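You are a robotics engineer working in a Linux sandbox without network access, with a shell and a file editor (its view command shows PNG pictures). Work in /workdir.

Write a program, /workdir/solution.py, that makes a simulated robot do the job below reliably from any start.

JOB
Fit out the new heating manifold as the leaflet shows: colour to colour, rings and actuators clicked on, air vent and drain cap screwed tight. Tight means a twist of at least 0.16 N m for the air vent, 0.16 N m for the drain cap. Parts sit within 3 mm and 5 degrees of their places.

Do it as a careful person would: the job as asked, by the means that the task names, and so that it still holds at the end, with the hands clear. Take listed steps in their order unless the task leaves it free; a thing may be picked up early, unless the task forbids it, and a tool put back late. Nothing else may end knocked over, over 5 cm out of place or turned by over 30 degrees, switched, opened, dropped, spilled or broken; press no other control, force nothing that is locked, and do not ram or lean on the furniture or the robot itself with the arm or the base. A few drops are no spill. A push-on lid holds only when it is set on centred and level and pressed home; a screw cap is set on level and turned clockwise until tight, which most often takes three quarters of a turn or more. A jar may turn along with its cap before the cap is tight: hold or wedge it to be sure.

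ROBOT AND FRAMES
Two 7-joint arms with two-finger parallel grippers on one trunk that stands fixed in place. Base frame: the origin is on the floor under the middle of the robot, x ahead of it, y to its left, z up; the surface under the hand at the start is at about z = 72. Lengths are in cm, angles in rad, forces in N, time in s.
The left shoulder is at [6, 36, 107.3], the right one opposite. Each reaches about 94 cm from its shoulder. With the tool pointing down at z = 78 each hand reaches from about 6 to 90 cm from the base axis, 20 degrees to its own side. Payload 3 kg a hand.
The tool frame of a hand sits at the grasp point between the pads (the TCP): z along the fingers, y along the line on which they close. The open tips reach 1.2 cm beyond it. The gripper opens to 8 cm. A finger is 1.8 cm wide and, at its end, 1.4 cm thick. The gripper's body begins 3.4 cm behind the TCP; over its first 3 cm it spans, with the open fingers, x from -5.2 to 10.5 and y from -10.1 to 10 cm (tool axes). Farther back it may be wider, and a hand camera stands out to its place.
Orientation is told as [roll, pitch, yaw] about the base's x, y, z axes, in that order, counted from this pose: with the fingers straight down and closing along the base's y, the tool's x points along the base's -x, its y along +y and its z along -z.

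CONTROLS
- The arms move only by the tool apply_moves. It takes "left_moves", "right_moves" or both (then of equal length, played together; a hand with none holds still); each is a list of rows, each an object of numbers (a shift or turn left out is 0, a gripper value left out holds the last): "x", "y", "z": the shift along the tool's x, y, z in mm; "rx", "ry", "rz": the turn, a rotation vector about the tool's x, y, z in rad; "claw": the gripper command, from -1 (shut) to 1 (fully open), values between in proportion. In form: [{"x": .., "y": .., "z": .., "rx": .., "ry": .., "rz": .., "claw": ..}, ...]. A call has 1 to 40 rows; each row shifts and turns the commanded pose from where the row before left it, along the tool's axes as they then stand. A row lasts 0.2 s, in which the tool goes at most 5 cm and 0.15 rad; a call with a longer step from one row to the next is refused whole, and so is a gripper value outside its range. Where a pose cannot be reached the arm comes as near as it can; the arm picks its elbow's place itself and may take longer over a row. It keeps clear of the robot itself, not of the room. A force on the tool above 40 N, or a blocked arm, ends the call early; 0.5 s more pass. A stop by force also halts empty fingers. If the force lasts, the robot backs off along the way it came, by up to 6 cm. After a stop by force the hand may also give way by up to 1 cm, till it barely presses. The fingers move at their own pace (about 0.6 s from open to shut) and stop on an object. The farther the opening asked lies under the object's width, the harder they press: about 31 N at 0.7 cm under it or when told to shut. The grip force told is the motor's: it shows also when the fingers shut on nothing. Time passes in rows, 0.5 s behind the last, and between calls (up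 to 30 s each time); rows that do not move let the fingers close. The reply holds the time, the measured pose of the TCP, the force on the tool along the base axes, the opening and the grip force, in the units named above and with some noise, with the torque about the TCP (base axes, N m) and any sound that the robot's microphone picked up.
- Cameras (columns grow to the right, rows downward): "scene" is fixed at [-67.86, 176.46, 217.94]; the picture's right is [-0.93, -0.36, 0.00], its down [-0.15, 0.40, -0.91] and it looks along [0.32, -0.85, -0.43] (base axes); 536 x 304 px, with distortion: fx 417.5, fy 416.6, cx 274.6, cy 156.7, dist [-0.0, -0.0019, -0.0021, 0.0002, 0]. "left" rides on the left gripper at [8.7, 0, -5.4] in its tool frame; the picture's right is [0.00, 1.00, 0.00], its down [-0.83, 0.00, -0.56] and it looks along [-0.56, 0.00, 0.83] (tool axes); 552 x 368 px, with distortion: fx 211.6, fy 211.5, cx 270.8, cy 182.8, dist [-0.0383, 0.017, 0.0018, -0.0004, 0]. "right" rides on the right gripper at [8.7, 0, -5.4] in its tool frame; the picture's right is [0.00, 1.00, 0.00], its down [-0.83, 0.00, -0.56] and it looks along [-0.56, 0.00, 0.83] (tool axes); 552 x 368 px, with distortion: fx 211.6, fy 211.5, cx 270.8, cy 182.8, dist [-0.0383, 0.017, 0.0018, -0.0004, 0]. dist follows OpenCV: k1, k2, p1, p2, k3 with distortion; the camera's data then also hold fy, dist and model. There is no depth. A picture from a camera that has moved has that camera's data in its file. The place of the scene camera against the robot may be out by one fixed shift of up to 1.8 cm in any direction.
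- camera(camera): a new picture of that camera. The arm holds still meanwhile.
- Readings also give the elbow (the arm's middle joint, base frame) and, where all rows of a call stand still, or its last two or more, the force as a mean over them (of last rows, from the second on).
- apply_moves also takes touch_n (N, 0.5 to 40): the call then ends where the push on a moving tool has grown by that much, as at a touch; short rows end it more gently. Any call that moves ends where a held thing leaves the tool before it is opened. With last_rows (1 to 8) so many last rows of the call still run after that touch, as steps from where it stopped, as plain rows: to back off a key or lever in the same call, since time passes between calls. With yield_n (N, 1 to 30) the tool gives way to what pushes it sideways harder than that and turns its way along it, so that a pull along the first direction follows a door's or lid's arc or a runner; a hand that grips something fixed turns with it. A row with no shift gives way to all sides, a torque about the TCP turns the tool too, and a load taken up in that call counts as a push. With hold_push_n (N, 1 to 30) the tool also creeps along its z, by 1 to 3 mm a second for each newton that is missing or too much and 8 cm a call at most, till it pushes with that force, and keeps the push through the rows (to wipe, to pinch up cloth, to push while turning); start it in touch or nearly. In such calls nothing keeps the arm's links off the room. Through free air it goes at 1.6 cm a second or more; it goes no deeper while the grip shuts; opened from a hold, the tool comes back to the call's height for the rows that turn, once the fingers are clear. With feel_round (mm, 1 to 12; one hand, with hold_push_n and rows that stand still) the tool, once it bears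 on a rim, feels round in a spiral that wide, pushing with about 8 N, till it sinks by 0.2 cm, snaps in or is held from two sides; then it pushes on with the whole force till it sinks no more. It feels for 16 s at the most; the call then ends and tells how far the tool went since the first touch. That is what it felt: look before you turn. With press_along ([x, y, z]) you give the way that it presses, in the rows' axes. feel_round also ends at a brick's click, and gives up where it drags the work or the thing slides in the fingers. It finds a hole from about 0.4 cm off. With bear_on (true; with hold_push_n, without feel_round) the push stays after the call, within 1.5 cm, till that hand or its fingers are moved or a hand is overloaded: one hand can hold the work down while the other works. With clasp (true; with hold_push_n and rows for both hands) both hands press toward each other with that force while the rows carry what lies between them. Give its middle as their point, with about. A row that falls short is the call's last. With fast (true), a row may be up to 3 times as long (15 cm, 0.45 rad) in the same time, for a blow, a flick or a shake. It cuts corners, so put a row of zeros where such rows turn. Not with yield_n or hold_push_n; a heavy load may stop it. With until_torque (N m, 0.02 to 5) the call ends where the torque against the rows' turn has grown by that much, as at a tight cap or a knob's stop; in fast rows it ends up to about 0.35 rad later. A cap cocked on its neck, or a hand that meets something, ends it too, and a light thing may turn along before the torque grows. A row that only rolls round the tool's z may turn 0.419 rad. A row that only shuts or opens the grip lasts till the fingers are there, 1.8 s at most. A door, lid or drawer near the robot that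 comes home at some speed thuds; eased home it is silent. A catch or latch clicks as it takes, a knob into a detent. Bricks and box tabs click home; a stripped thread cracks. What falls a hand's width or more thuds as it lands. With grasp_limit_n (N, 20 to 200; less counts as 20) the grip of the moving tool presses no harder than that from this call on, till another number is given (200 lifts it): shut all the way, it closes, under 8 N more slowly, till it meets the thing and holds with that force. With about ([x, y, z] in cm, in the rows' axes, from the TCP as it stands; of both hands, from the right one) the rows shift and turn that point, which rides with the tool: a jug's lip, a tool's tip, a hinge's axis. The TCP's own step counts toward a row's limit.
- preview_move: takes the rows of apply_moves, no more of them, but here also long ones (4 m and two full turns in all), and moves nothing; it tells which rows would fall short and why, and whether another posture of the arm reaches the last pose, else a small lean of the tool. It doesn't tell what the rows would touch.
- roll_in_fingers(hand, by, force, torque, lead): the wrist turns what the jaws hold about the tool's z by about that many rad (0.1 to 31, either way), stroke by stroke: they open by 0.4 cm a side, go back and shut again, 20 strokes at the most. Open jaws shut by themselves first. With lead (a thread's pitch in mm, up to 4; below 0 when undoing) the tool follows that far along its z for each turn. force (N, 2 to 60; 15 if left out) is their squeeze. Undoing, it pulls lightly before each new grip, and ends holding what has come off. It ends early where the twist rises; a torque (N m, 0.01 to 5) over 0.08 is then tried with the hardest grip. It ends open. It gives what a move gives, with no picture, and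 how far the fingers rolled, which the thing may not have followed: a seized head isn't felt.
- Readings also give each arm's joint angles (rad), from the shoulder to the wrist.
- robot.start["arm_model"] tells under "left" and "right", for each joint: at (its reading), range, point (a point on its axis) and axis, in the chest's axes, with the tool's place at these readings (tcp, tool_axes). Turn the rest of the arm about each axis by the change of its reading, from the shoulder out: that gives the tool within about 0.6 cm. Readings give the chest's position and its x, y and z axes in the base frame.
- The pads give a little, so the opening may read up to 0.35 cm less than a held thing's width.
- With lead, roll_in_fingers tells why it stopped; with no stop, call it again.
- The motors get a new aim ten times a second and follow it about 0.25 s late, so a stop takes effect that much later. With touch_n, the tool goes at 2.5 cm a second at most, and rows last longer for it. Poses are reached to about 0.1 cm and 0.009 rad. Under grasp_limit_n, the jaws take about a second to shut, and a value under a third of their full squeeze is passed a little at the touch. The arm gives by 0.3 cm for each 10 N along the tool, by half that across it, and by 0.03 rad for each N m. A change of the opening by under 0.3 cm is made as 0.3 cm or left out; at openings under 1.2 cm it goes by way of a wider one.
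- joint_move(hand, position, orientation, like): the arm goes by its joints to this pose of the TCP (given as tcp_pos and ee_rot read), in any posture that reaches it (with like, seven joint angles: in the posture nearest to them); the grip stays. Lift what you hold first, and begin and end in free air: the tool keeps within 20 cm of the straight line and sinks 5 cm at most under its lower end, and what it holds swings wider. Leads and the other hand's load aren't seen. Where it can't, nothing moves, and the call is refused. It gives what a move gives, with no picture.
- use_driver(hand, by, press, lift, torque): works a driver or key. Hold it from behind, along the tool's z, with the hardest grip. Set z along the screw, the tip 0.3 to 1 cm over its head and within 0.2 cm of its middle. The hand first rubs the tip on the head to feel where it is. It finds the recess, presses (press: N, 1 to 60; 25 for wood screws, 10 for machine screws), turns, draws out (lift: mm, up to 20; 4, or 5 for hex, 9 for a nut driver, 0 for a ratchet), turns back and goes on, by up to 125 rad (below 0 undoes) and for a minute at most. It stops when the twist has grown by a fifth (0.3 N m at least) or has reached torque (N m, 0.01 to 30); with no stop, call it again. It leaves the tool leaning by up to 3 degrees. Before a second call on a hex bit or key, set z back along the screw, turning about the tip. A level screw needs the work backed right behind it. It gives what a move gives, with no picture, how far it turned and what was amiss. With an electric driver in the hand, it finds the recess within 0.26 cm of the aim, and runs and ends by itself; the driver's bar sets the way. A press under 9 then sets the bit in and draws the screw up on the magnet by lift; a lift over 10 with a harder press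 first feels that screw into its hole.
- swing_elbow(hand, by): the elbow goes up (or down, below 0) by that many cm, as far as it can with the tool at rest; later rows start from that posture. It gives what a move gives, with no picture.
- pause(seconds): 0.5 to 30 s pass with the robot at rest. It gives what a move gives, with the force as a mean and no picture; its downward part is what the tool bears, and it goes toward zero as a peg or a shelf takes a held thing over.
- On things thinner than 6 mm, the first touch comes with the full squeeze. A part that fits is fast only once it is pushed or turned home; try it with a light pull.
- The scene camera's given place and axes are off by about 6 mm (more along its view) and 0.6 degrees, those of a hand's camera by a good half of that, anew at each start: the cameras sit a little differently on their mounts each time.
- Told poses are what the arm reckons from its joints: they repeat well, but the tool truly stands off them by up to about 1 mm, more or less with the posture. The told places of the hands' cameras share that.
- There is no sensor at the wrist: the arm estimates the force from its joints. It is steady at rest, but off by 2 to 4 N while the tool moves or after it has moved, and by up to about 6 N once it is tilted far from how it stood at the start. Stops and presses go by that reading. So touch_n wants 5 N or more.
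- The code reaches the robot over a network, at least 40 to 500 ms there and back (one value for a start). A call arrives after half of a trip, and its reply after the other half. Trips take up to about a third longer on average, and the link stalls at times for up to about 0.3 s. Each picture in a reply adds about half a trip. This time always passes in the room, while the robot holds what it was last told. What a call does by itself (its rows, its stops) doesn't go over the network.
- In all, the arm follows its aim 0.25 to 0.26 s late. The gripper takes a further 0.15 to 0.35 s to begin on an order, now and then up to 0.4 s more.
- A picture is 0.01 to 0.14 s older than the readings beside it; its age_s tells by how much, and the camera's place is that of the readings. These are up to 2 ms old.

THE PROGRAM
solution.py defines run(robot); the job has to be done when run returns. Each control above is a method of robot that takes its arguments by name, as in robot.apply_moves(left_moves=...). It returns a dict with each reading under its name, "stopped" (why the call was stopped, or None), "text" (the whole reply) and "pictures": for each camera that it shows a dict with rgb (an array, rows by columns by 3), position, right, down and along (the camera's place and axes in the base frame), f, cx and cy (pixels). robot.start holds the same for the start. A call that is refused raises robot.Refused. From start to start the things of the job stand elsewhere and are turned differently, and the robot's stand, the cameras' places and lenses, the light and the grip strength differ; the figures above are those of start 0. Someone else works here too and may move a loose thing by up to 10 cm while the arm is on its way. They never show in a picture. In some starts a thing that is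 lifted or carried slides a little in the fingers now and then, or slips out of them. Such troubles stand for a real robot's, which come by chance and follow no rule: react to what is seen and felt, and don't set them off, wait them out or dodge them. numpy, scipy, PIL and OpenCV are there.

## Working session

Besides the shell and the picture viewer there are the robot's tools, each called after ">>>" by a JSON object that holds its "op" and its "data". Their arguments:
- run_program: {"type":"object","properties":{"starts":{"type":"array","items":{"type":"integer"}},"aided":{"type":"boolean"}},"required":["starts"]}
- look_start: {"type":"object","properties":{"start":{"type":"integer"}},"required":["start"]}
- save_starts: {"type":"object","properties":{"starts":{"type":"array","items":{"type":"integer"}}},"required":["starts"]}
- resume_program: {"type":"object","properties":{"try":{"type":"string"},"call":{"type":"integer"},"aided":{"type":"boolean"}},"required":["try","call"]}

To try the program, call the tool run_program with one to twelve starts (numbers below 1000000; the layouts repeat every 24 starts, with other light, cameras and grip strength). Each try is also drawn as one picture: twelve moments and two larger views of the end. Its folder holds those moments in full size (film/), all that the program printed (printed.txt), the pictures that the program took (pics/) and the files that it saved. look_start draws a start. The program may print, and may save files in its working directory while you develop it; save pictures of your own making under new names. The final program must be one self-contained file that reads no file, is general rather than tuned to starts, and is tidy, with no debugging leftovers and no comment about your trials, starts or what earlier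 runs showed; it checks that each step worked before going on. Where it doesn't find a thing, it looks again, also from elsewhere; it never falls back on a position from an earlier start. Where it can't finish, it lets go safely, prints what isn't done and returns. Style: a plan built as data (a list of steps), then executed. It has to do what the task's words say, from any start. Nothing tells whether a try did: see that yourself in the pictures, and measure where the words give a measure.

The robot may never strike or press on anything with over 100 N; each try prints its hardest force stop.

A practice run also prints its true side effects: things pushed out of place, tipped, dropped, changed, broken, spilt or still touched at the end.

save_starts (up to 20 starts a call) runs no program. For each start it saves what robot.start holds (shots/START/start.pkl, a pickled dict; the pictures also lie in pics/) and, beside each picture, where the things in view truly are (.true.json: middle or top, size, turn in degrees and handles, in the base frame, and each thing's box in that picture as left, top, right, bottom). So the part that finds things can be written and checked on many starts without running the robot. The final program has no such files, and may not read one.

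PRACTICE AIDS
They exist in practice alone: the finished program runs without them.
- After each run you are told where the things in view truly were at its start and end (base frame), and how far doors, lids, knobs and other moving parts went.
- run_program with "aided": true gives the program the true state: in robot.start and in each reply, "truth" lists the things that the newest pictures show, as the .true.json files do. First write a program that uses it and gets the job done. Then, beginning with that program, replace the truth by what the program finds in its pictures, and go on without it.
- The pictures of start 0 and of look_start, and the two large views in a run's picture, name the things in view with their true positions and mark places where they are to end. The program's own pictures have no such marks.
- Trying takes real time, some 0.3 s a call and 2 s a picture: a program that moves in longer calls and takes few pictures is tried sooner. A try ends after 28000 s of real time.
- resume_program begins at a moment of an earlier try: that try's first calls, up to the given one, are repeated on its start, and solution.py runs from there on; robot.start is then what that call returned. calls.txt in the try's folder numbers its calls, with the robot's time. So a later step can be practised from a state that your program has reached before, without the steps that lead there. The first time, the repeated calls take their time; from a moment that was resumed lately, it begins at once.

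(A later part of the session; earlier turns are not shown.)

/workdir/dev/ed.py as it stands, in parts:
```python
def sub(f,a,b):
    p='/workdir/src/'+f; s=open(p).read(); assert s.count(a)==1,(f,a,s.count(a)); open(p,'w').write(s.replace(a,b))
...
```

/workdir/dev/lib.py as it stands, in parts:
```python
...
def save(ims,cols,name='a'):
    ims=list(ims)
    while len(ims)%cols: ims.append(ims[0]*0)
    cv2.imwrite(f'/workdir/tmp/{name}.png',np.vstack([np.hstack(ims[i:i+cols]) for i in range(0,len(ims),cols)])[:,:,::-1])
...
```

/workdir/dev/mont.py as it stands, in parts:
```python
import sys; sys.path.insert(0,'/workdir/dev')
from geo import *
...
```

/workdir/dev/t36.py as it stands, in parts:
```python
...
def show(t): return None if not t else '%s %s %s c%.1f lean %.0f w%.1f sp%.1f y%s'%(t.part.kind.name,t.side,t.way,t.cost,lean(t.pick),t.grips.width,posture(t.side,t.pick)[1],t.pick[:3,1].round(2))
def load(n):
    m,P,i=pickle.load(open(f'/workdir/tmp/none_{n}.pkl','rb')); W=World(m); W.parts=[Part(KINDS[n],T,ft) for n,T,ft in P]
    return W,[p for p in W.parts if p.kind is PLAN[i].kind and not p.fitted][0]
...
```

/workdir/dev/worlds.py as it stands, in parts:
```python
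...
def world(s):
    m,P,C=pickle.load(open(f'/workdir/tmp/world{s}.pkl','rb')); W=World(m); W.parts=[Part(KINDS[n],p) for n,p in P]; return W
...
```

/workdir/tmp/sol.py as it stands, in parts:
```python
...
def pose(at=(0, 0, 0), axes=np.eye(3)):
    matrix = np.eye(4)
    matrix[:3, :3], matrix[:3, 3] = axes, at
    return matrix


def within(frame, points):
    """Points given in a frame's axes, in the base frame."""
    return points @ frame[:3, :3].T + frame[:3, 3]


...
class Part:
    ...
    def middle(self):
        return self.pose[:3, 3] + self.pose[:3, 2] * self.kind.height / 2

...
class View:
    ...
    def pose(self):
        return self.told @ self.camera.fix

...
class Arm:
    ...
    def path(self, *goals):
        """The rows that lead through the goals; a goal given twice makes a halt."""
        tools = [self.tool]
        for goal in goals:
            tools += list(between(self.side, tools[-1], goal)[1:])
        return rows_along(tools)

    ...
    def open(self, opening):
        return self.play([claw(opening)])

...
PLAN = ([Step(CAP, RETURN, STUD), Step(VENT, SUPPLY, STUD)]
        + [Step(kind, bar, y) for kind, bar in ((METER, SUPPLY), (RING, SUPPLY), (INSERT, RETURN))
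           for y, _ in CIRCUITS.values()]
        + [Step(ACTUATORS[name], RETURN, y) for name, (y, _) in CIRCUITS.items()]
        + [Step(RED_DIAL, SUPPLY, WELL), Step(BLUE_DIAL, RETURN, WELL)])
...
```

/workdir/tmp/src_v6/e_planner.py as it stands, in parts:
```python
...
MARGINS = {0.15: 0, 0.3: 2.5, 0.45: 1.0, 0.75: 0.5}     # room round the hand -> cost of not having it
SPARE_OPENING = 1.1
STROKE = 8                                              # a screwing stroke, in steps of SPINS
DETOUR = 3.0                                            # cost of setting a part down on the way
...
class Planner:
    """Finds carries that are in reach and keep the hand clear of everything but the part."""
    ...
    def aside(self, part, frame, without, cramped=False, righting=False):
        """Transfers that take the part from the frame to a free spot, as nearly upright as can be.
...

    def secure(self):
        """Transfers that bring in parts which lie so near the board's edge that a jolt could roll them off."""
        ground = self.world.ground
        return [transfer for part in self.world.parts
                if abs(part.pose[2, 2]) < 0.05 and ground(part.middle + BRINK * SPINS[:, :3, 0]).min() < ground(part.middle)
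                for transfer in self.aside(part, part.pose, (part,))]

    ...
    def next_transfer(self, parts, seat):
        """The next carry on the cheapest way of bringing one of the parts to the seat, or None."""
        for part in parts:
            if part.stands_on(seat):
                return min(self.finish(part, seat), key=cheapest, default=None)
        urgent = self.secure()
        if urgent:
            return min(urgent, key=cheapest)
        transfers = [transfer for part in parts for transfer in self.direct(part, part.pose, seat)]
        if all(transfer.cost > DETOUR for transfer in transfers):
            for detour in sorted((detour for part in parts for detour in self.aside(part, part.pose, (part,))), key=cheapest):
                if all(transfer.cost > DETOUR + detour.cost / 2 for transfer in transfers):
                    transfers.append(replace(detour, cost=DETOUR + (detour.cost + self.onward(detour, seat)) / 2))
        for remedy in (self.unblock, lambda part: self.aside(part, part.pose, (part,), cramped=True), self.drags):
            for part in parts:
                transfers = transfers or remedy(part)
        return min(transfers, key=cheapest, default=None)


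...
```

```bash
cd /workdir && cat src/d_world.py; cat dev/t36.py; cat dev/t33.py; cat dev/build.sh
```

```text
# ---------------------------------------------------------------- keeping track

# How freely a part may shift and turn while it is measured.
RESTING, LEANING = (0.3, 0.3, 0.01, 0.003, 0.003, 0.15), (0.3, 0.3, 0.15, 0.15, 0.15, 0.15)
HELD, SEATED = (0.12, 0.12, 0.4, 0.03, 0.03, 0.03), (0.03, 0.03, 0.5, 0.01, 0.01, 0.01)


def headings(tilt):
    return np.arange(0, 2 * np.pi, np.pi / 6) if tilt % 180 else [0]


def nearest(views, point, scene):
    """The closest views that show the point."""
    return sorted((view for view in views if view.shows(point, scene)),
                  key=lambda view: np.linalg.norm(view.eye - point))[:5]


class World:
    """What is known of the table: the poses of the board and the manifold, and the parts that have been found."""

    def __init__(self, manifold):
        self.board, self.manifold, self.parts = manifold, manifold, []

    def scene(self, without=()):
        return join([placed(MANIFOLD, self.manifold), placed(BENCH, self.board)]
                    + [part.solids for part in self.parts if part not in without])

    def ground(self, points):
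        """Height of the board, or of the table beside it, under the points."""
        local = within(np.linalg.inv(self.board), points) - BOARD["at"][0]
        return self.board[2, 3] - BOARD_THICKNESS * (abs(local[..., :2]) > BOARD["half"][0, :2]).any(-1)

    def on_manifold(self, point):
        return gap(placed(MANIFOLD, self.manifold), point) < 2.5

    def resting(self, kind, point, height, tilt, heading):
        """The pose in which a part rests on the ground, with its axis at that height over the point."""
        axes = turn(UP * heading) @ turn((0, tilt, 0))
        shape = kind.shape
        lowest = (shape["at"][:, 2] * math.cos(tilt) - shape["half"][:, 2] * abs(math.cos(tilt))
                  - shape["half"][:, 0] * math.sin(tilt)).min()
        foot = point - axes[:, 2] * height
        foot[2] = self.ground(foot + axes[:, 2] * kind.height / 2) - lowest
        return pose(foot, axes)

    def settle(self, part):
        """Take a part that was measured close to one of its resting poses as being in it."""
        axis, part.at_rest = part.pose[:3, 2], False
        for tilt in np.radians((0, 180) + part.kind.side_rests):
            rest = self.resting(part.kind, part.middle, part.kind.height / 2, tilt, math.atan2(axis[1], axis[0]))
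            if abs(part.tilt - tilt) < 0.12 and abs(Part(part.kind, rest).middle[2] - part.middle[2]) < 0.3:
                part.pose, part.at_rest = rest, True

    def support(self, part, views, scene):
        """Mean area by which the views speak for the part, and its share of the area seen."""
        gain, area = np.transpose([view.evidence(part, scene) for view in views])
        if area.max() < 1.5:
            return 0, 0
        return (gain * area).sum() / area.sum(), gain.sum() / area.sum()

    def patches(self, views, colours):
        """Places above the table where the views agree on a colour that nothing known explains."""
        scene = self.scene()
        grid = np.stack(np.meshgrid(np.arange(-23.5, 24, 0.5), np.arange(-58, 59, 0.5), 0, indexing="ij"), -1)
        grid = within(self.board, grid)
        grid[..., 2] = self.ground(grid)
        grid = grid + np.arange(0.5, 9, 0.8)[:, None] * UP
        votes, seen = np.zeros(grid.shape[:3] + (ANY + 1,), np.float32), np.full(grid.shape[:3], 0.5)
        for view in views:
            pixel, inside = view.project(grid)
            distance = np.linalg.norm(grid - view.eye, axis=-1)
            inside &= distance < 42
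            cell = np.rint(pixel[inside] / 2).astype(int) @ (1, 1000)
            _, sample, back = np.unique(cell, return_index=True, return_inverse=True)
            known = join([scene, view.hand])
            depth, index = (a[back] for a in cast(known, view.eye, unit(grid[inside][sample] - view.eye)))
            odds = view.odds_at(pixel[inside])
            odds[np.arange(len(odds)), known["colour"][index]] = 0
            clear = (distance[inside] < depth) & (index >= 0)
            votes[inside] += odds * clear[:, None]
            seen[inside] += clear
        for colour in colours:
            share = ndimage.gaussian_filter(votes[..., colour] / seen, (1.2, 1.2, 0.6), mode="constant")
            peaks = np.argwhere((share == ndimage.maximum_filter(share, (5, 5, 7))) & (share > 0.22))
            for peak in sorted(map(tuple, peaks), key=lambda peak: -share[peak])[:25]:
                yield colour, grid[peak]

    def climb(self, part, views, scene):
        """Shift and swivel a part in coarse steps for as long as the views like it better."""
        steps = np.diag([0.7, 0.7, 0, 0, 0, 0.35])[[0, 1, 5] if 0.1 < part.tilt < 3 else [0, 1]]
        best = self.support(part, views, scene)[0], part
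        for _ in range(5):
            trials = [Part(part.kind, nudged(part.pose, step, part.middle)) for step in (*steps, *-steps)]
            best = max([best] + [(self.support(trial, views, scene)[0], trial) for trial in trials], key=first)
            if best[1] is part:
                break
            part = best[1]
        return part

    def fit(self, part, views, scene):
        """The part as it suits the views best near its pose; one that lies is also tried end for end."""
        part, fits = self.climb(part, views[:3], scene), []
        trials = [part.pose]
        if 1.2 < part.tilt < 1.9:
            trials.append(nudged(part.pose, np.pi * np.eye(6)[5], part.middle))
        for where in trials:
            for reaches, spread in (((7, 5), (0.6, 0.6, 0.1, 0.03, 0.03, 0.3)), ((3, 2), (0.3, 0.3, 0.2, 0.1, 0.1, 0.1))):
                where = align(part.kind.shape, where, views, scene, spread, reaches)
            fits.append((self.support(Part(part.kind, where), views, scene)[0], Part(part.kind, where)))
        return max(fits, key=first)

    def guess(self, kind, colour, point, views, scene):
        """The best pose in which a part of that kind could make the colour patch at the point."""
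        mark, guesses = kind.marks[colour], []
        for tilt in (0, 180) + kind.side_rests:
            poses = [self.resting(kind, point, mark, math.radians(tilt), heading) for heading in headings(tilt)]
            if self.on_manifold(point):
                poses += [pose(point - where[:3, 2] * mark, where[:3, :3]) for where in poses]
            part = max((Part(kind, where) for where in poses), key=lambda part: self.support(part, views[:3], scene)[0])
            if self.support(part, views, scene)[1] > 0:
                gain, part = self.fit(part, views, scene)
                if gap(scene, part.middle) < math.hypot(kind.radius, kind.height / 2) + 0.3:
                    guesses.append((gain * (1.05 if tilt == 0 else 1), part))
        return max(guesses, key=first, default=(0, None))[1]

    def merit(self, part, views, scene):
        """How well the views bear out the part's pose, by its area and by its outline."""
        outline = np.mean([view.outline_match(part.solids, scene) for view in views])
        return self.support(part, views, scene)[0] * outline

    def reconsider(self, part, views):
        """Try the part in every resting pose on its spot; True if one suits the views far better and is taken."""
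        kind, scene, trials = part.kind, self.scene([part]), []
        for tilt in (0, 180) + kind.side_rests:
            for heading in headings(tilt):
                rest = self.resting(kind, part.middle, kind.height / 2, math.radians(tilt), heading)
                trial = self.climb(Part(kind, rest), views, scene)
                trial.pose = align(kind.shape, trial.pose, views, scene, (0.5, 0.5, 0.05, 0.02, 0.02, 0.3), (8, 5, 3, 2))
                trials.append((self.merit(trial, views, scene) * (1.05 if tilt == 0 else 1), trial))
        merit, best = max(trials, key=first)
        if merit < 1.5 * self.merit(part, views, scene) or self.support(best, views, scene)[1] < 0.35:
            return False
        log("reconsidered", kind.name, part.middle, part.pose[:3, 2], "to", best.middle, best.pose[:3, 2], merit, self.merit(part, views, scene))  # DEV
        part.pose = best.pose
        self.settle(part)
        return True

    def search_seat(self, kind, seat, views):
        """Add a part of this kind if the views show one standing on the seat."""
        scene = self.scene()
        near = nearest(views, raised(seat, kind.height)[:3, 3], scene)
        if near:
            part = Part(kind, align(kind.shape, raised(seat, 0.3), near, scene, SEATED, (7, 5, 3, 2)))
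            part.score = self.support(part, near, scene)[1], np.mean([view.outline_match(part.solids, scene) for view in near])  # DEV
            log("on seat?", kind.name, np.array(part.score), part.pose[2, 3] - seat[2, 3])  # DEV
            if part.stands_on(seat) and self.support(part, near, scene)[1] > 0.04:
                self.parts.append(part)

    def search(self, wanted, views):
        """Find parts of the wanted kinds in the views and add them; the best supported go first."""
        wanted, scene, guesses, added = list(wanted), self.scene(), {}, []
        for colour, point in self.patches(views, sorted({colour for kind in wanted for colour in kind.marks})):
            near = nearest(views, point, scene)
            for kind in dict.fromkeys(wanted):
                if colour in kind.marks and len(near) > 1:
                    guesses[self.guess(kind, colour, point, near, scene)] = near
        guesses.pop(None, None)
        while True:
            scene = self.scene()
            scores = {part: self.support(part, near, scene) for part, near in guesses.items()
                      if part.kind in wanted and gap(scene[scene["colour"] != WOOD], part.middle) > 0.3}
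            good = [part for part, (_, share) in scores.items() if share > 0.35]
            if not good:
                break
            added.append(max(good, key=lambda part: np.prod(scores[part]) * (0.4 if self.on_manifold(part.middle) else 1)))
            added[-1].score = scores[added[-1]]  # DEV
            self.parts.append(added[-1])
            wanted.remove(added[-1].kind)
        for part in added:
            part.pose = align(part.kind.shape, part.pose, guesses[part], self.scene([part]), (0.3,) * 6, (3, 2, 2))
            part.raw = part.pose  # DEV
            self.settle(part)
            self.reconsider(part, guesses[part][:3])

    def review(self, views):
        """Measure the loose parts anew and forget those that the views no longer bear out."""
        for part in [part for part in self.parts if not part.fitted]:
            scene = self.scene([part])
            near = nearest(views, part.middle, scene)
            if near:
                part.pose = align(part.kind.shape, part.pose, near, scene, (0.3,) * 6, (5, 3, 2))
                self.settle(part)
            if not near or self.support(part, near, scene)[1] < 0.4:
                self.parts.remove(part)

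    def track(self, part, view, spread):
        """Measure a part from close by, and tell how well the view bears it out."""
        scene = self.scene([part])
        part.pose = align(part.kind.shape, part.pose, [view], scene, spread, (8, 5, 3, 2, 2))
        return self.support(part, [view], scene)[1]

    def has_changed(self, view):
        """Whether a loose part that the view should show plainly has gone."""
        for part in self.parts:
            if not part.fitted and np.linalg.norm(part.middle - view.eye) < 28:
                gain, area = view.evidence(part, self.scene([part]))
                if area > 3 and gain < -0.4 * area:
                    log("gone", part.kind.name, part.middle, gain, area)  # DEV
                    return True
        return False

    def move_manifold(self, where):
        for part in self.parts:
            if part.fitted:
                part.pose = where @ np.linalg.inv(self.manifold) @ part.pose
        self.manifold = where

    def track_manifold(self, views):
        """Measure the manifold anew; False if no view bears it out. The farther it seems to have moved, the more it takes."""
        rest = self.scene()[len(MANIFOLD):]
        where = align(MANIFOLD, self.manifold, views, rest, (0.3, 0.3, 1e-4, 1e-4, 1e-4, 0.01), (8, 5, 3, 2))
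        log("outline", max(view.outline_match(placed(MANIFOLD, where), rest) for view in views), where[:3, 3] - self.manifold[:3, 3])  # DEV
        enough = min(0.27 + 0.2 * np.linalg.norm(where[:3, 3] - self.manifold[:3, 3]), 0.48)
        if all(view.outline_match(placed(MANIFOLD, where), rest) < enough for view in views):
            return False
        self.move_manifold(where)
        return True
from worlds import *
def lean(T): return np.degrees(np.arccos(np.clip(-T[2,2],-1,1)))
def show(t): return None if not t else '%s %s %s c%.1f lean %.0f w%.1f sp%.1f y%s'%(t.part.kind.name,t.side,t.way,t.cost,lean(t.pick),t.grips.width,posture(t.side,t.pick)[1],t.pick[:3,1].round(2))
def load(n):
    m,P,i=pickle.load(open(f'/workdir/tmp/none_{n}.pkl','rb')); W=World(m); W.parts=[Part(KINDS[n],T,ft) for n,T,ft in P]
    return W,[p for p in W.parts if p.kind is PLAN[i].kind and not p.fitted][0]
if __name__=='__main__':
  for n in sys.argv[1:]:
    W,p=load(n); P=Planner(W); loose=tuple(q for q in W.parts if not q.fitted)
    print(n,p.middle.round(2),within(np.linalg.inv(W.board),p.middle).round(2))
    print('  free',show(min(P.aside(p,p.pose,loose),key=cheapest,default=None)))
    print('  free cramped',show(min(P.aside(p,p.pose,loose,cramped=True),key=cheapest,default=None)))
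    W.parts=[q for q in W.parts if q.fitted or q is p]
    print('  drag alone',show(min(Planner(W).drags(p),key=cheapest,default=None)))
"""Planner on synthetic layouts: parts mixed from the known layouts, some shoved or toppled."""
from worlds import *
ALLW={s:world(s) for s in data.STARTS}
def lean(T): return np.degrees(np.arccos(np.clip(-T[2,2],-1,1)))
def free(W,p):
    sc=join([placed(MANIFOLD,W.manifold),placed(LEAFLET,W.board)]+[q.solids for q in W.parts if q is not p])
    return gap(sc,skin(p.solids,0.5)).min()>0.5
def synth(seed):
    rng=np.random.default_rng(seed); base=ALLW[rng.choice(data.STARTS)]; W=World(base.manifold.copy())
    for step in PLAN:
        while True:
            V=ALLW[rng.choice(data.STARTS)]; c=[p for p in V.parts if p.kind is step.kind]; p=c[rng.integers(len(c))]
            q=Part(p.kind,W.manifold@np.linalg.inv(V.manifold)@p.pose)
            if q.tilt>0.3: q.pose=nudged(q.pose,np.r_[0,0,0,0,0,rng.uniform(0,6.28)],q.middle)
            if free(W,q): W.parts.append(q); break
    return W,rng
def shove(W,p,rng,topple):
    for _ in range(200):
        a,d=rng.uniform(0,6.28),rng.uniform(3,10); tilt=np.radians(rng.choice((180,)+p.kind.side_rests*2)) if topple else p.tilt
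        q=Part(p.kind,W.resting(p.kind,p.middle+d*np.array([np.cos(a),np.sin(a),0]),p.kind.height/2,tilt,rng.uniform(0,6.28)))
        old=p.pose; p.pose=q.pose
        pts=skin(p.solids,0.5)
        if free(W,p) and p.middle[0]>57 and np.ptp(W.ground(pts))==0 and gap(placed(HOLDERS,W.board),pts).min()>0: return
        p.pose=old
def sim(seed):
    W,rng=synth(seed); n=0; t0=time.time(); notes=[]
    events={int(i):k for k,i in enumerate(rng.choice(len(PLAN),3,replace=False))}
    for i,step in enumerate(PLAN):
        kind=step.kind; seat=pose(W.point(step.x,step.y,kind.seat))
        for k in range(10):
            t=Planner(W).next_transfer([p for p in W.parts if p.kind is kind and not p.fitted],seat)
            if t is None:
                ps=[p for p in W.parts if p.kind is kind and not p.fitted]
                notes.append('NONE %s %s dy%.0f'%(kind.name,[(p.middle.round(1).tolist(),p.pose[:3,2].round(2).tolist()) for p in ps],W.manifold[1,3]))
                pickle.dump((W.manifold,[(p.kind.name,p.pose,p.fitted) for p in W.parts],i),open(f'/workdir/tmp/none_{seed}_{i}.pkl','wb'))
                ps[0].pose,ps[0].fitted=seat,True; break
            if i in events: shove(W,t.part,rng,events.pop(i)==0); continue
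            n+=1
            if t.way=='drag' or t.cost>20: notes.append('%s %s %s cost %.1f from %s'%(t.way,t.part.kind.name,t.side,t.cost,t.part.middle.round(1)))
            t.part.pose=t.target; t.part.fitted=(t.way=='fit')
            if t.way=='fit': break
        else:
            ps=[p for p in W.parts if p.kind is kind and not p.fitted]
            notes.append('LOOP '+kind.name+str([(p.middle.round(1).tolist(),p.pose[:3,2].round(2).tolist()) for p in ps]))
            pickle.dump((W.manifold,[(p.kind.name,p.pose,p.fitted) for p in W.parts],i),open(f'/workdir/tmp/none_{seed}_{i}.pkl','wb'))
            ps[0].pose,ps[0].fitted=seat,True
    print(seed,'transfers',n,'%.0fs'%(time.time()-t0)); [print('    ',x) for x in notes]; sys.stdout.flush()
if __name__=='__main__':
    for s in range(int(sys.argv[1]),int(sys.argv[2])): sim(s)
# dev build keeps the DEV lines; "final" strips them
cd /workdir
if [ "$1" = final ]; then cat src/[a-z]_*.py | grep -v '# DEV$' | python3 -c "import sys,re; print(re.sub(r'\n{4,}','\n\n\n',sys.stdin.read()),end='')" > solution.py; else cat src/[a-z]_*.py > solution.py; fi
python3 -c "import ast;ast.parse(open('/workdir/solution.py').read())" && wc -l solution.py
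```

```bash
cd /workdir && cp -r src tmp/src_v7 && cat dev/ed.py && cat > /tmp/e1.py <<'EOF'
import sys; sys.path.insert(0,'/workdir/dev')
from ed import *
sub('e_planner.py','''    def secure(self):
''','''    def make_room(self, part):
        """Transfers that take the part's nearest loose neighbour well away from it."""
        def apart(frame):
            return np.linalg.norm(frame[:2, 3] - part.middle[:2])

        for other in sorted(self.world.parts, key=lambda other: apart(other.pose)):
            if other is not part and not other.fitted and apart(other.pose) < HAND_ROOM:
                transfers = [transfer for transfer in self.aside(other, other.pose, (other,))
                             if apart(transfer.target) > HAND_ROOM + 1]
                if transfers:
                    return transfers
        return []

    def secure(self):
''')
sub('e_planner.py','''        for remedy in (self.unblock, lambda part: self.aside(part, part.pose, (part,), cramped=True), self.drags):
''','''        for remedy in (self.unblock, lambda part: self.aside(part, part.pose, (part,), cramped=True),
                       self.drags, self.make_room):
''')
sub('e_planner.py','''SPARE_OPENING = 1.1
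''','''SPARE_OPENING, HAND_ROOM = 1.1, 12
''')
EOF
python3 /tmp/e1.py && bash dev/build.sh && ls tmp/none_* && cat > dev/t40.py <<'EOF'
from t36 import *
for n in sys.argv[1:]:
    m,P,i=pickle.load(open(f'/workdir/tmp/none_{n}.pkl','rb'))
    W,p=load(n); step=PLAN[i]; kind=step.kind; seat=pose(within(W.manifold,np.array([step.x,step.y,kind.seat])))
    print(n,kind.name,p.middle.round(1))
    for k in range(8):
        t0=time.time()
        t=Planner(W).next_transfer([q for q in W.parts if q.kind is kind and not q.fitted],seat)
        print('   ',show(t),'%.0fs'%(time.time()-t0), None if t is None else t.target[:3,3].round(1)); sys.stdout.flush()
        if t is None or t.way=='fit': break
        t.part.pose=t.target
EOF
cd dev && export OMP_NUM_THREADS=1 && timeout 560 python3 t40.py 40_9 59_9 98_9 9_9
```

```text
def sub(f,a,b):
    p='/workdir/src/'+f; s=open(p).read(); assert s.count(a)==1,(f,a,s.count(a)); open(p,'w').write(s.replace(a,b))
def between(f,a,b,new):
    """Replace from the start of a up to the start of b."""
    p='/workdir/src/'+f; s=open(p).read(); assert s.count(a)==1,(f,a,s.count(a)); i=s.index(a); j=s.index(b,i) if b else len(s); open(p,'w').write(s[:i]+new+s[j:])
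1750 solution.py
tmp/none_13_13.pkl
tmp/none_25_13.pkl
tmp/none_40_9.pkl
tmp/none_45_9.pkl
tmp/none_54_13.pkl
tmp/none_59_9.pkl
tmp/none_66_13.pkl
tmp/none_67_9.pkl
tmp/none_6_9.pkl
tmp/none_75_13.pkl
tmp/none_76_9.pkl
tmp/none_81_16.pkl
tmp/none_84_13.pkl
tmp/none_95_13.pkl
tmp/none_98_9.pkl
tmp/none_9_9.pkl
tmp/none_real22_2.pkl
40_9 locking ring [90.7 23.9 72.8]
    valve insert left set down c0.6 lean 15 w1.9 sp3.0 y[ 0.82  0.58 -0.  ] 4s [71.2 30.  72.9]
    valve insert left set down c8.3 lean 38 w1.9 sp0.6 y[ 0.67 -0.74  0.  ] 4s [76.2 31.5 72.9]
    valve insert left set down c3.3 lean 30 w1.9 sp1.8 y[ 0.33  0.94 -0.  ] 3s [69.3 17.  72.9]
    locking ring left drag c8.4 lean 38 w0.0 sp2.7 y[-0. -1.  0.] 3s [90.7 26.4 72. ]
    locking ring left set down c6.2 lean 30 w2.8 sp2.0 y[ 0.07 -1.    0.  ] 2s [67.3 -0.5 72.9]
    locking ring right fit c1.4 lean 15 w2.8 sp13.1 y[-0.25  0.97  0.  ] 0s [82.8 -8.  78.9]
59_9 locking ring [90.8 28.9 72.8]
    valve insert left set down c7.0 lean 40 w1.9 sp2.8 y[ 0.35 -0.93  0.  ] 3s [73. 35. 74.]
    locking ring left drag c6.0 lean 30 w0.0 sp2.1 y[0. 1. 0.] 3s [90.8 31.4 72. ]
    locking ring left set down c6.4 lean 30 w2.8 sp2.3 y[ 0.07 -1.   -0.  ] 2s [67.4 -2.  72.9]
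    locking ring right fit c1.8 lean 23 w2.8 sp15.5 y[-0.47  0.88  0.  ] 0s [82.9 -3.  78.9]
98_9 locking ring [90.7 29.  72.8]
    valve insert left set down c2.1 lean 30 w1.9 sp2.3 y[ 0.08  1.   -0.  ] 4s [71.2 35.  72.9]
    locking ring left drag c7.7 lean 30 w0.0 sp2.2 y[-0. -1.  0.] 3s [90.7 34.  72. ]
    locking ring left set down c6.7 lean 23 w2.8 sp1.3 y[-0.07  1.   -0.  ] 2s [67.3  4.5 72.9]
    locking ring right fit c1.9 lean 23 w2.8 sp12.1 y[-0.31  0.95  0.  ] 0s [82.8 -3.  78.9]
9_9 locking ring [90.7 18.9 72.8]
    valve insert left set down c0.7 lean 15 w1.9 sp2.4 y[ 0.31  0.95 -0.  ] 3s [71.2 25.  72.9]
    valve insert left set down c3.1 lean 30 w1.9 sp1.2 y[0.37 0.93 0.  ] 3s [77.2 25.  72.9]
    locking ring left drag c9.0 lean 38 w0.0 sp1.8 y[-0. -1.  0.] 2s [90.7 21.4 72. ]
    locking ring left set down c6.0 lean 30 w2.8 sp1.2 y[ 0.07 -1.    0.  ] 2s [67.3  1.  72.9]
    locking ring right fit c0.8 lean 8 w2.8 sp10.3 y[-0.26  0.96  0.  ] 0s [ 82.8 -13.   78.9]
```

```bash
cd /workdir && ls runs/030_start20 runs/030_start20/film && cat runs/030_start20/printed.txt | head -30 && grep -n -B14 -A12 '!!' runs/030_start20/log.txt | cut -c1-260 | head -90; grep -l "blocked" runs/0{2[5-9],30}*/printed.txt runs/0{2[5-9],30}*/calls.txt runs/0{2[5-9],30}*/log.txt
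```

```text
runs/030_start20:
calls.txt
film
film.png
log.txt
pics
printed.txt
record.pkl
solution.py
surveys.pkl

runs/030_start20/film:
00_0s.png
01_39s.png
02_102s.png
03_152s.png
04_217s.png
05_306s.png
06_473s.png
07_660s.png
08_863s.png
09_1008s.png
10_1187s.png
11_1381s.png
locking ring: the fingers did not close on the locking ring
yellow actuator: the part slipped out of the fingers
132-   pick 0.75 0.91 shift [ 0.06 -0.02  0.  ] tilt [0. 0. 0.] q [-0.29  0.54  0.27  2.19  0.09  0.22 -0.71]
133-   bore 0.7 24 0.019141532
134-   grip 2.88 of 2.8 off [0.01 0.02 0.05] F [-1.9 -1.6 -1.3]
135-   hold 0.73 shift [-0.03 -0.01 -0.02] tilt [0. 0.] q [ 0.32  1.14  0.17  0.88 -0.07  0.88 -0.39]
136-   outline 0.79 [-0.02  0.03  0.  ]
137-   touch 6.17 [0.04 0.02] F [-0.5 -0.9  2.9] 
138-   press -0.14 load [-3.6  1.3 15.9] sent [-0.24  0.08 -1.25] snap
139-   pressed 0.03 15.9
140-   outline 0.78 [0.04 0.   0.  ]
141-   seated 0.77 proud -0.02
142-   >> locking ring left [89.4  37.82 73.19] set down [72.11 34.92 74.35] 6.42 lean 32.06 22.5 calls 397
143-   pick 0.76 0.79 shift [0.25 0.   0.  ] tilt [-0.1   0.02  0.29] q [-0.28  1.14  0.35  1.18 -0.75  0.36 -2.64]
144-   bore 0.68 24 0.04293026
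145-   no grip [0.72 0.   1.52] stopped in row 3 (left hand): the arm was blocked (forearm on something outside); the commanded pose is now the measured one
146:   !! locking ring the fingers did not close on the locking ring [90.48 37.84 75.88] calls 405
147-   outline 0.78 [-0.02  0.    0.  ]
148-   on seat? locking ring [-0.78  0.17] 0.6
149-   survey [78.78  4.34 72.9 ] missing []
150-     new blue thermometer [65.34 42.34 74.13] 49.0 [7.37 0.75]
151-     new locking ring [89.83 37.74 73.1 ] 18.01 [5.58 0.84]
152-   >> locking ring left [89.83 37.74 73.1 ] set down [ 68.36 -11.57  72.9 ] 7.52 lean 21.14 37.5 calls 436
153-   pick 0.72 0.87 shift [-0.04  0.03  0.06] tilt [ 0.01 -0.01  0.  ] q [-0.08  1.19  0.15  0.94 -0.46  0.73 -2.67]
154-   bore 0.99 24 0.016298808
155-   grip 2.88 of 2.8 off [-0.03  0.   -0.05] F [ 0.  -1.2 -0.6]
156-   hold 0.6 shift [-0.1  -0.12  0.19] tilt [0.01 0.01] q [ 0.85  1.19 -0.14  1.03 -0.66  0.95 -1.28]
157-   down [-0.03 -0.05  0.11]  F [-1.2 -0.8  5. ]
158-   >> locking ring right [ 68.33 -11.62  73.7 ] fit [82.73 -3.19 78.9 ] 1.78 lean 22.5 22.5 calls 452
--
213-   seated 0.24 proud 0.04
214-   >> red actuator right [ 78.21 -31.69  75.5 ] fit [74.86 11.87 78.  ] 2.17 lean 22.5 22.5 calls 607
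215-   pick 0.76 0.78 shift [-0.02 -0.02  0.  ] tilt [0. 0. 0.] q [-0.01  0.79  0.08  1.7   0.5   0.39 -1.09]
216-   grip 3.67 of 3.7 off [ 0.   -0.01  0.04] F [1.2 0.5 0.7]
217-   hold 0.74 shift [ 0.03  0.07 -0.05] tilt [-0.01 -0.02] q [ 0.58  1.05  0.02  1.08  0.26  0.68 -0.64]
218-   outline 0.77 [0.   0.06 0.  ]
219-   touch 5.26 [-0.02  0.  ] F [2.1 0.6 1.9] 
220-   press -0.18 load [-1.9 -2.2 15. ] sent [-0.18 -0.13 -1.25] snap
221-   pressed -0.02 15.0
222-   outline 0.78 [0.03 0.02 0.  ]
223-   seated 0.79 proud -0.03
224-   >> yellow actuator left [66.34 -0.37 74.78] fit [74.85  6.95 78.  ] 3.95 lean 52.5 37.5 calls 632
225-   pick 0.96 0.79 shift [-0.03  0.05  0.  ] tilt [0. 0. 0.] q [ 0.76  0.78 -0.06  1.7  -1.31  0.84 -0.87]
226-   grip 3.67 of 3.7 off [0.01 0.   0.01] F [-0.3 -1.7 -0.2]
227:   !! yellow actuator the part slipped out of the fingers [67.41  0.99 84.05] calls 642
228-   outline 0.79 [-0.05 -0.07  0.  ]
229-   on seat? yellow actuator [-0.71  0.15] -0.14
230-   survey [78.79  4.35 72.9 ] missing []
231-     new yellow actuator [69.26  0.57 75.5 ] 0.0 [11.73  0.68]
232-   >> yellow actuator left [69.26  0.57 75.5 ] fit [74.81  6.88 78.  ] 0.33 lean 0.26 0.26 calls 674
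233-   pick 0.67 0.68 shift [-0.02  0.04  0.  ] tilt [0. 0. 0.] q [ 0.46  0.89  0.07  1.42 -0.07  0.84  0.52]
234-   grip 3.72 of 3.7 off [ 0.01  0.02 -0.04] F [-0.7 -0.4 -1.8]
235-   hold 0.44 shift [0.01 0.01 0.06] tilt [-0.01  0.01] q [ 0.21  0.89  0.28  1.29 -0.26  1.   -0.79]
236-   outline 0.65 [0.01 0.   0.  ]
237-   touch 5.27 [ 0.04 -0.02] F [-1.7  0.7  1.4] 
238-   press -0.13 load [-4.5  3.5 19.3] sent [-0.21  0.08 -1.25] snap
239-   pressed 0.04 19.3
runs/030_start20/log.txt
runs/030_start84/log.txt
```

```bash
cd /workdir && grep -n -B6 -A8 'blocked' runs/030_start84/log.txt | cut -c1-260; sed -n 392,410p runs/030_start20/calls.txt | cut -c1-300; grep -c "" runs/030_start20/calls.txt; grep -h "blocked" runs/*/log.txt | cut -c1-200 | sed 's/.*blocked/blocked/' | sort | uniq -c; grep -l "blocked" runs/*/log.txt
```

```text
225-   press -0.18 load [-7.  -5.4 18.2] sent [-0.23 -0.18 -1.5 ] snap
226-   pressed 0.09 18.2
227-   outline 0.73 [ 0.01 -0.02  0.  ]
228-   seated 0.81 proud 0.0
229-   >> yellow actuator right [ 62.56 -27.18  74.78] fit [74.82 12.06 78.  ] 4.9 lean 45.0 45.0 calls 698
230-   pick 0.88 0.9 shift [-0.05  0.06  0.  ] tilt [0. 0. 0.] q [-0.18  0.63  0.13  1.94  0.85  1.    0.7 ]
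231:   no grip [ 0.01  0.01 -0.03] stopped in row 1 (right hand): the arm was blocked; the commanded pose is now the measured one
232-   !! yellow actuator the fingers did not close on the yellow actuator [ 62.83 -28.94  75.11] calls 705
233-   outline 0.68 [ 0.01 -0.14  0.  ]
234-   on seat? yellow actuator [-0.7   0.12] 0.07
235-   survey [78.82  9.42 72.9 ] missing []
236-     new yellow actuator [ 62.53 -27.15  74.78] 90.0 [14.4   0.71]
237-   >> yellow actuator right [ 62.53 -27.15  74.78] fit [74.83 11.93 78.  ] 5.58 lean 45.0 45.0 calls 736
238-   pick 0.84 0.87 shift [0.   0.04 0.  ] tilt [0. 0. 0.] q [-0.1   0.62  0.05  1.94  0.9   1.02  0.68]
239-   grip 3.67 of 3.7 off [0.03 0.   0.  ] F [ 0.1  1.3 -0.2]
392 664.4 s apply_moves
393 665.2 s apply_moves
394 666.8 s apply_moves
395 669.4 s apply_moves
396 670.2 s apply_moves
397 670.3 s camera
398 671.6 s preview_move
399 677.4 s apply_moves
400 677.5 s camera
401 679.4 s apply_moves
402 680.2 s apply_moves
403 683.4 s apply_moves
404 684.8 s apply_moves
405 686.3 s apply_moves
406 693.1 s apply_moves
407 694.6 s apply_moves
408 694.7 s camera
409 697.4 s apply_moves
410 697.5 s camera
841
      1 blocked (forearm on something outside); the commanded pose is now the measured one
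      1 blocked; the commanded pose is now the measured one
      1 blocked; the commanded pose is now the measured one [ 79.39 -21.12  90.2 ] calls 499
runs/024_start54/log.txt
runs/030_start20/log.txt
runs/030_start84/log.txt
```

```bash
cd /workdir && head -30 runs/030_start20/log.txt | cut -c1-200; python3 -c "
import pickle,numpy as np
s=pickle.load(open('shots/20/start.pkl','rb'))
print(s['arm_model']['left'])
"; python3 -c "
import json,glob
for f in glob.glob('/workdir/shots/20/pics/*scene*.true.json'):
    for t in json.load(open(f)):
        print(t)
" | cut -c1-220 | head -50
```

```text
   on seat? drain cap [-0.7  0.4] -0.43
   survey [78.84  4.44 72.9 ] missing []
     new green actuator [ 84.25 -26.29  74.78] 90.0 [16.57  0.78]
     new blue actuator [ 71.43 -31.67  75.5 ] 0.0 [15.2   0.84]
     new red actuator [ 78.21 -31.7   75.5 ] 0.0 [15.14  0.81]
     new yellow actuator [ 65.3  -34.89  74.78] 90.0 [13.44  0.76]
     new air vent [ 78.24 -24.85  75.54] 0.0 [9.05 0.76]
     new red thermometer [83.55 42.08 74.3 ] 0.0 [8.6 0.8]
     new blue thermometer [64.65 42.62 74.3 ] 0.0 [8.6  0.77]
     new locking ring [76.08 32.44 73.7 ] 0.0 [5.98 0.77]
     new locking ring [71.38 34.74 73.7 ] 0.0 [5.95 0.77]
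     new locking ring [89.4  37.82 73.19] 80.44 [5.3  0.82]
     new locking ring [65.58 36.06 73.7 ] 0.0 [5.53 0.77]
     new drain cap [ 71.44 -24.87  73.8 ] 0.0 [5.04 0.71]
     new flow meter [ 62.63 -23.38  75.75] 0.0 [4.64 0.67]
     new flow meter [ 68.04 -18.46  75.75] 0.0 [4.16 0.71]
     new flow meter [ 73.42 -17.86  75.75] 0.0 [4.13 0.66]
     new valve insert [68.65 29.66 74.45] 0.0 [3.5 0.7]
     new valve insert [81.17 28.65 74.45] 0.0 [3.49 0.69]
     new flow meter [ 85.02 -18.07  75.75] 0.0 [3.79 0.6 ]
     new valve insert [64.59 27.95 74.45] 0.0 [3.07 0.64]
     new valve insert [91.93 30.28 73.55] 0.0 [2.87 0.53]
   >> yellow actuator right [ 65.3  -34.89  74.78] set down [68.59  0.75 74.78] 2.81 lean 0.26 0.26 calls 30
   pick 0.88 0.88 shift [-0.04  0.03  0.  ] tilt [0. 0. 0.] q [-0.13  0.56  0.15  2.03 -0.15  0.56 -1.24]
   grip 3.7 of 3.7 off [ 0.03  0.01 -0.03] F [1.3 0.4 0.1]
   hold 0.61 shift [-0.04 -0.04  0.03] tilt [ 0.01 -0.01] q [ 0.06  0.98  0.56  1.54 -0.65  0.82 -2.78]
   down [0.03 0.03 0.  ]  F [1.9 1.5 0.7]
   >> drain cap right [ 71.44 -24.87  73.8 ] fit [74.86 -9.06 77.95] 0.71 lean 0.26 0.26 calls 43
   pick 0.85 0.91 shift [-0.03  0.04  0.  ] tilt [0. 0. 0.] q [-0.13  0.74  0.33  1.74 -0.34  0.72 -1.82]
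   bore 0.82 24 0.0683091Traceback (most recent call last):
  File "<string>", line 3, in <module>
    s=pickle.load(open('shots/20/start.pkl','rb'))
                  ~~~~^^^^^^^^^^^^^^^^^^^^^^^^^^^
FileNotFoundError: [Errno 2] No such file or directory: 'shots/20/start.pkl'
```

```bash
cd /workdir && cat > solution.py <<'EOF'
import numpy as np
def run(robot):
    for k,v in robot.start.items():
        if k not in ("pictures","arm_model"): print(k,v)
    robot.camera(camera="scene")
    robot.camera(camera="left")
    r=robot.joint_move(hand="right",position=[60,-5,100],orientation=[0,-1.0,1.2])
    print(r["text"])
    robot.camera(camera="right")
    try:
        r=robot.joint_move(hand="right",position=[62,0,95],orientation=[0,-0.7,1.3])
        robot.camera(camera="right")
    except robot.Refused as e: print(e)
EOF
```

```text
(no output)
```

>>> {"op": "resume_program", "data": {"try": "030_start20", "call": 405}}

```text
start 20: the program ran to its end; ended at 692 s after 6 calls; force stops 0; side effects: hm gauge blue is still touched; picture: runs/031_start20/film.png
truly, at the start (base frame, cm): valve insert middle [64.6, 28.0, 74.4], turned -90.0 degrees; flow meter middle [62.6, -23.3, 75.7], turned -160.0 degrees; valve insert middle [68.7, 29.7, 74.4], turned -161.0 degrees; flow meter middle [73.4, -17.8, 75.7], turned -104.0 degrees; valve insert middle [81.2, 28.7, 74.4], turned -161.0 degrees; flow meter middle [68.0, -18.4, 75.7], turned -29.0 degrees; valve insert middle [91.9, 30.4, 73.5], turned 24.0 degrees; flow meter middle [85.0, -18.0, 75.7], turned -90.0 degrees; blue thermometer middle [64.7, 42.6, 74.3], turned -13.0 degrees; red thermometer middle [83.5, 42.1, 74.3], turned -165.0 degrees; red actuator middle [78.2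, -31.6, 75.5], turned -90.0 degrees; locking ring middle [65.6, 36.1, 73.7], turned -83.0 degrees; yellow actuator middle [65.3, -34.8, 74.8], turned 24.0 degrees; locking ring middle [71.4, 34.8, 73.7], turned -90.0 degrees; green actuator middle [84.2, -26.2, 74.8], turned 23.0 degrees; locking ring middle [76.1, 32.5, 73.7], turned -141.0 degrees
truly, at the end (base frame, cm): valve insert middle [64.6, 28.0, 74.4], turned -90.0 degrees; flow meter middle [82.8, 6.9, 80.2], turned -137.0 degrees; valve insert middle [68.7, 29.7, 74.4], turned -161.0 degrees; flow meter middle [82.7, -3.1, 80.2], turned -133.0 degrees; valve insert middle [81.2, 28.7, 74.4], turned -161.0 degrees; flow meter middle [82.8, 11.8, 80.2], turned -51.0 degrees; valve insert middle [91.9, 30.4, 73.5], turned 24.0 degrees; flow meter middle [82.8, 1.9, 80.2], turned -115.0 degrees; blue thermometer middle [65.2, 42.3, 74.0], turned -4.0 degrees; red thermometer middle [83.5, 42.1, 74.3], turned -165.0 degrees; red actuator middle [78.2, -31.6, 75.5], turned -90.0 degrees; locking ring middle [82.7, 1.9, 79.7], turned -96.0 degrees; yellow actuator middle [66.3, -0.3, 74.8], turned 120.0 degrees; locking ring middle [82.8, 6.9, 79.7], turned -79.0 degrees; locking ring middle [82.8, 11.9, 79.7], turned -137.0 degrees; blue actuator middle [71.4, -31.6, 75.5], turned -90.0 degrees
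98]
right_ee_rot: [0.001, 0.0, 0.0]
right_ft_force: [1.3, -0.7, 0.4]
right_torque: [-0.06, -0.02, -0.15]
right_gripper_width: 2.38
right_finger_force: 0.1
right_joint angles: [0.197, 0.281, -0.424, 1.916, 0.141, 0.972, -0.291]
right_elbow: [22.4, -36.2, 135.6]
left joints allow a turn about the tool's z of: [1.92, -6.109]
the left forearm leant on something, up to 40 N
chest position: [-0.04, -0.01, 107.29]
chest axes: [[1.0, 0.0, 0.0002], [0.0, 1.0, 0.0001], [-0.0002, -0.0001, 1.0]]
hardest press of base, trunk or arm so far: 39 N
stops so far: 2
stopped in row 3 (left hand): the arm was blocked (forearm on something outside); the commanded pose is now the measured one
t 686.3
left_tcp_pos [90.47, 37.84, 75.87]
left_ee_rot [0.019, 0.879, -3.037]
left_ft_force [-0.8, -1.3, -1.2]
left_torque [0.21, -0.29, 0.1]
left_gripper_width 3.58
left_finger_force 0.0
left_joint angles [0.01, 1.344, -0.243, 1.019, -0.874, -0.161, -2.053]
left_elbow [38.59, 37.61, 106.6]
right_tcp_pos [65.9, -47.97, 99.98]
right_ee_rot [0.001, 0.0, 0.0]
right_ft_force [1.3, -0.7, 0.4]
right_torque [-0.06, -0.02, -0.15]
right_gripper_width 2.38
right_finger_force 0.1
right_joint angles [0.197, 0.281, -0.424, 1.916, 0.141, 0.972, -0.291]
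right_elbow [22.4, -36.2, 135.6]
left joints allow a turn about the tool's z of [1.92, -6.109]
the left forearm leant on something, up to 40 N 
chest position [-0.04, -0.01, 107.29]
chest axes [[1.0, 0.0, 0.0002], [0.0, 1.0, 0.0001], [-0.0002, -0.0001, 1.0]]
hardest press of base, trunk or arm so far 39 N
stops so far 2
stopped in row 3 (left hand) the arm was blocked (forearm on something outside); the commanded pose is now the measured one
t: 690.1
left_tcp_pos: [90.47, 37.82, 75.84]
left_ee_rot: [0.019, 0.879, -3.037]
left_ft_force: [-1.2, -1.2, -0.7]
left_torque: [0.36, -0.24, 0.11]
left_gripper_width: 3.58
left_finger_force: 0.0
left_joint angles: [0.012, 1.346, -0.244, 1.019, -0.874, -0.162, -2.053]
left_elbow: [38.59, 37.61, 106.6]
right_tcp_pos: [60.01, -4.96, 100.04]
right_ee_rot: [0.009, -0.998, 1.192]
right_ft_force: [1.5, -1.0, -1.1]
right_torque: [0.03, -0.23, 0.33]
right_gripper_width: 2.38
right_finger_force: 0.1
right_joint angles: [0.311, 0.176, 0.14, 2.19, 1.656, 0.599, -2.161]
right_elbow: [18.62, -30.78, 137.0]
the left forearm leant on something, up to 7 N
chest position: [-0.03, -0.01, 107.29]
chest axes: [[1.0, 0.0, 0.0001], [0.0, 1.0, 0.0001], [-0.0001, -0.0001, 1.0]]
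hardest press of base, trunk or arm so far: 39 N
stops so far: 2
```

```bash
cd /workdir && bash dev/build.sh && ls runs/031_start20/pics && ls shots | head -30 && ls shots/0 && python3 -c "
import pickle,numpy as np
s=pickle.load(open('shots/0/start.pkl','rb'))
print(s['arm_model']['left'])
"; python3 - <<'EOF'
from PIL import Image
import glob
fs=sorted(glob.glob('/workdir/runs/031_start20/pics/*.png'))
print(fs)
ims=[Image.open(f).convert('RGB') for f in fs][-4:]
W=Image.new('RGB',(1104*1+552,736+368))
x=0
for i,im in enumerate(ims):
    W.paste(im.resize((828,552)),((i%2)*828,(i//2)*552))
W.save('/workdir/tmp/a.png')
EOF
```

```text
1750 solution.py
451_scene.json
451_scene.png
452_left.json
452_left.png
454_right.json
454_right.png
456_right.json
456_right.png
0
1
10
11
12
13
14
15
16
17
18
19
2
3
4
5
6
7
8
9
pics
start.pkl
{'at': [0.14259, -0.31049, 0.13858, 2.50315, 0.05219, 0.94841, 0.244], 'range': [[-2.86234, 2.86234], [-1.72788, 1.72788], [-2.86234, 2.86234], [0.10472, 3.03687], [-2.86234, 2.86234], [-0.57596, 3.12414], [-3.64774, 2.07694]], 'point': [[6.0, 36.0, 0.0], [6.0, 36.0, 0.0], [-3.56, 37.37, 30.09], [3.98, 35.14, 32.59], [38.79, 26.02, 16.83], [38.79, 26.02, 16.83], [47.31, 23.9, 6.12]], 'axis': [[0.0, 0.0, -1.0], [0.1421, 0.9898, 0.0], [0.3024, -0.0434, -0.9522], [0.2709, 0.9617, 0.0422], [-0.7875, 0.1962, 0.5843], [0.2417, 0.9704, -0.0001], [0.0016, -0.0003, 1.0]], 'slides': [False, False, False, False, False, False, False], 'tcp': [47.3, 23.9, -3.88], 'tool_axes': [[-1.0, 0.0002, 0.0016], [0.0002, 1.0, 0.0003], [-0.0016, 0.0003, -1.0]]}
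['/workdir/runs/031_start20/pics/451_scene.png', '/workdir/runs/031_start20/pics/452_left.png', '/workdir/runs/031_start20/pics/454_right.png', '/workdir/runs/031_start20/pics/456_right.png']
```

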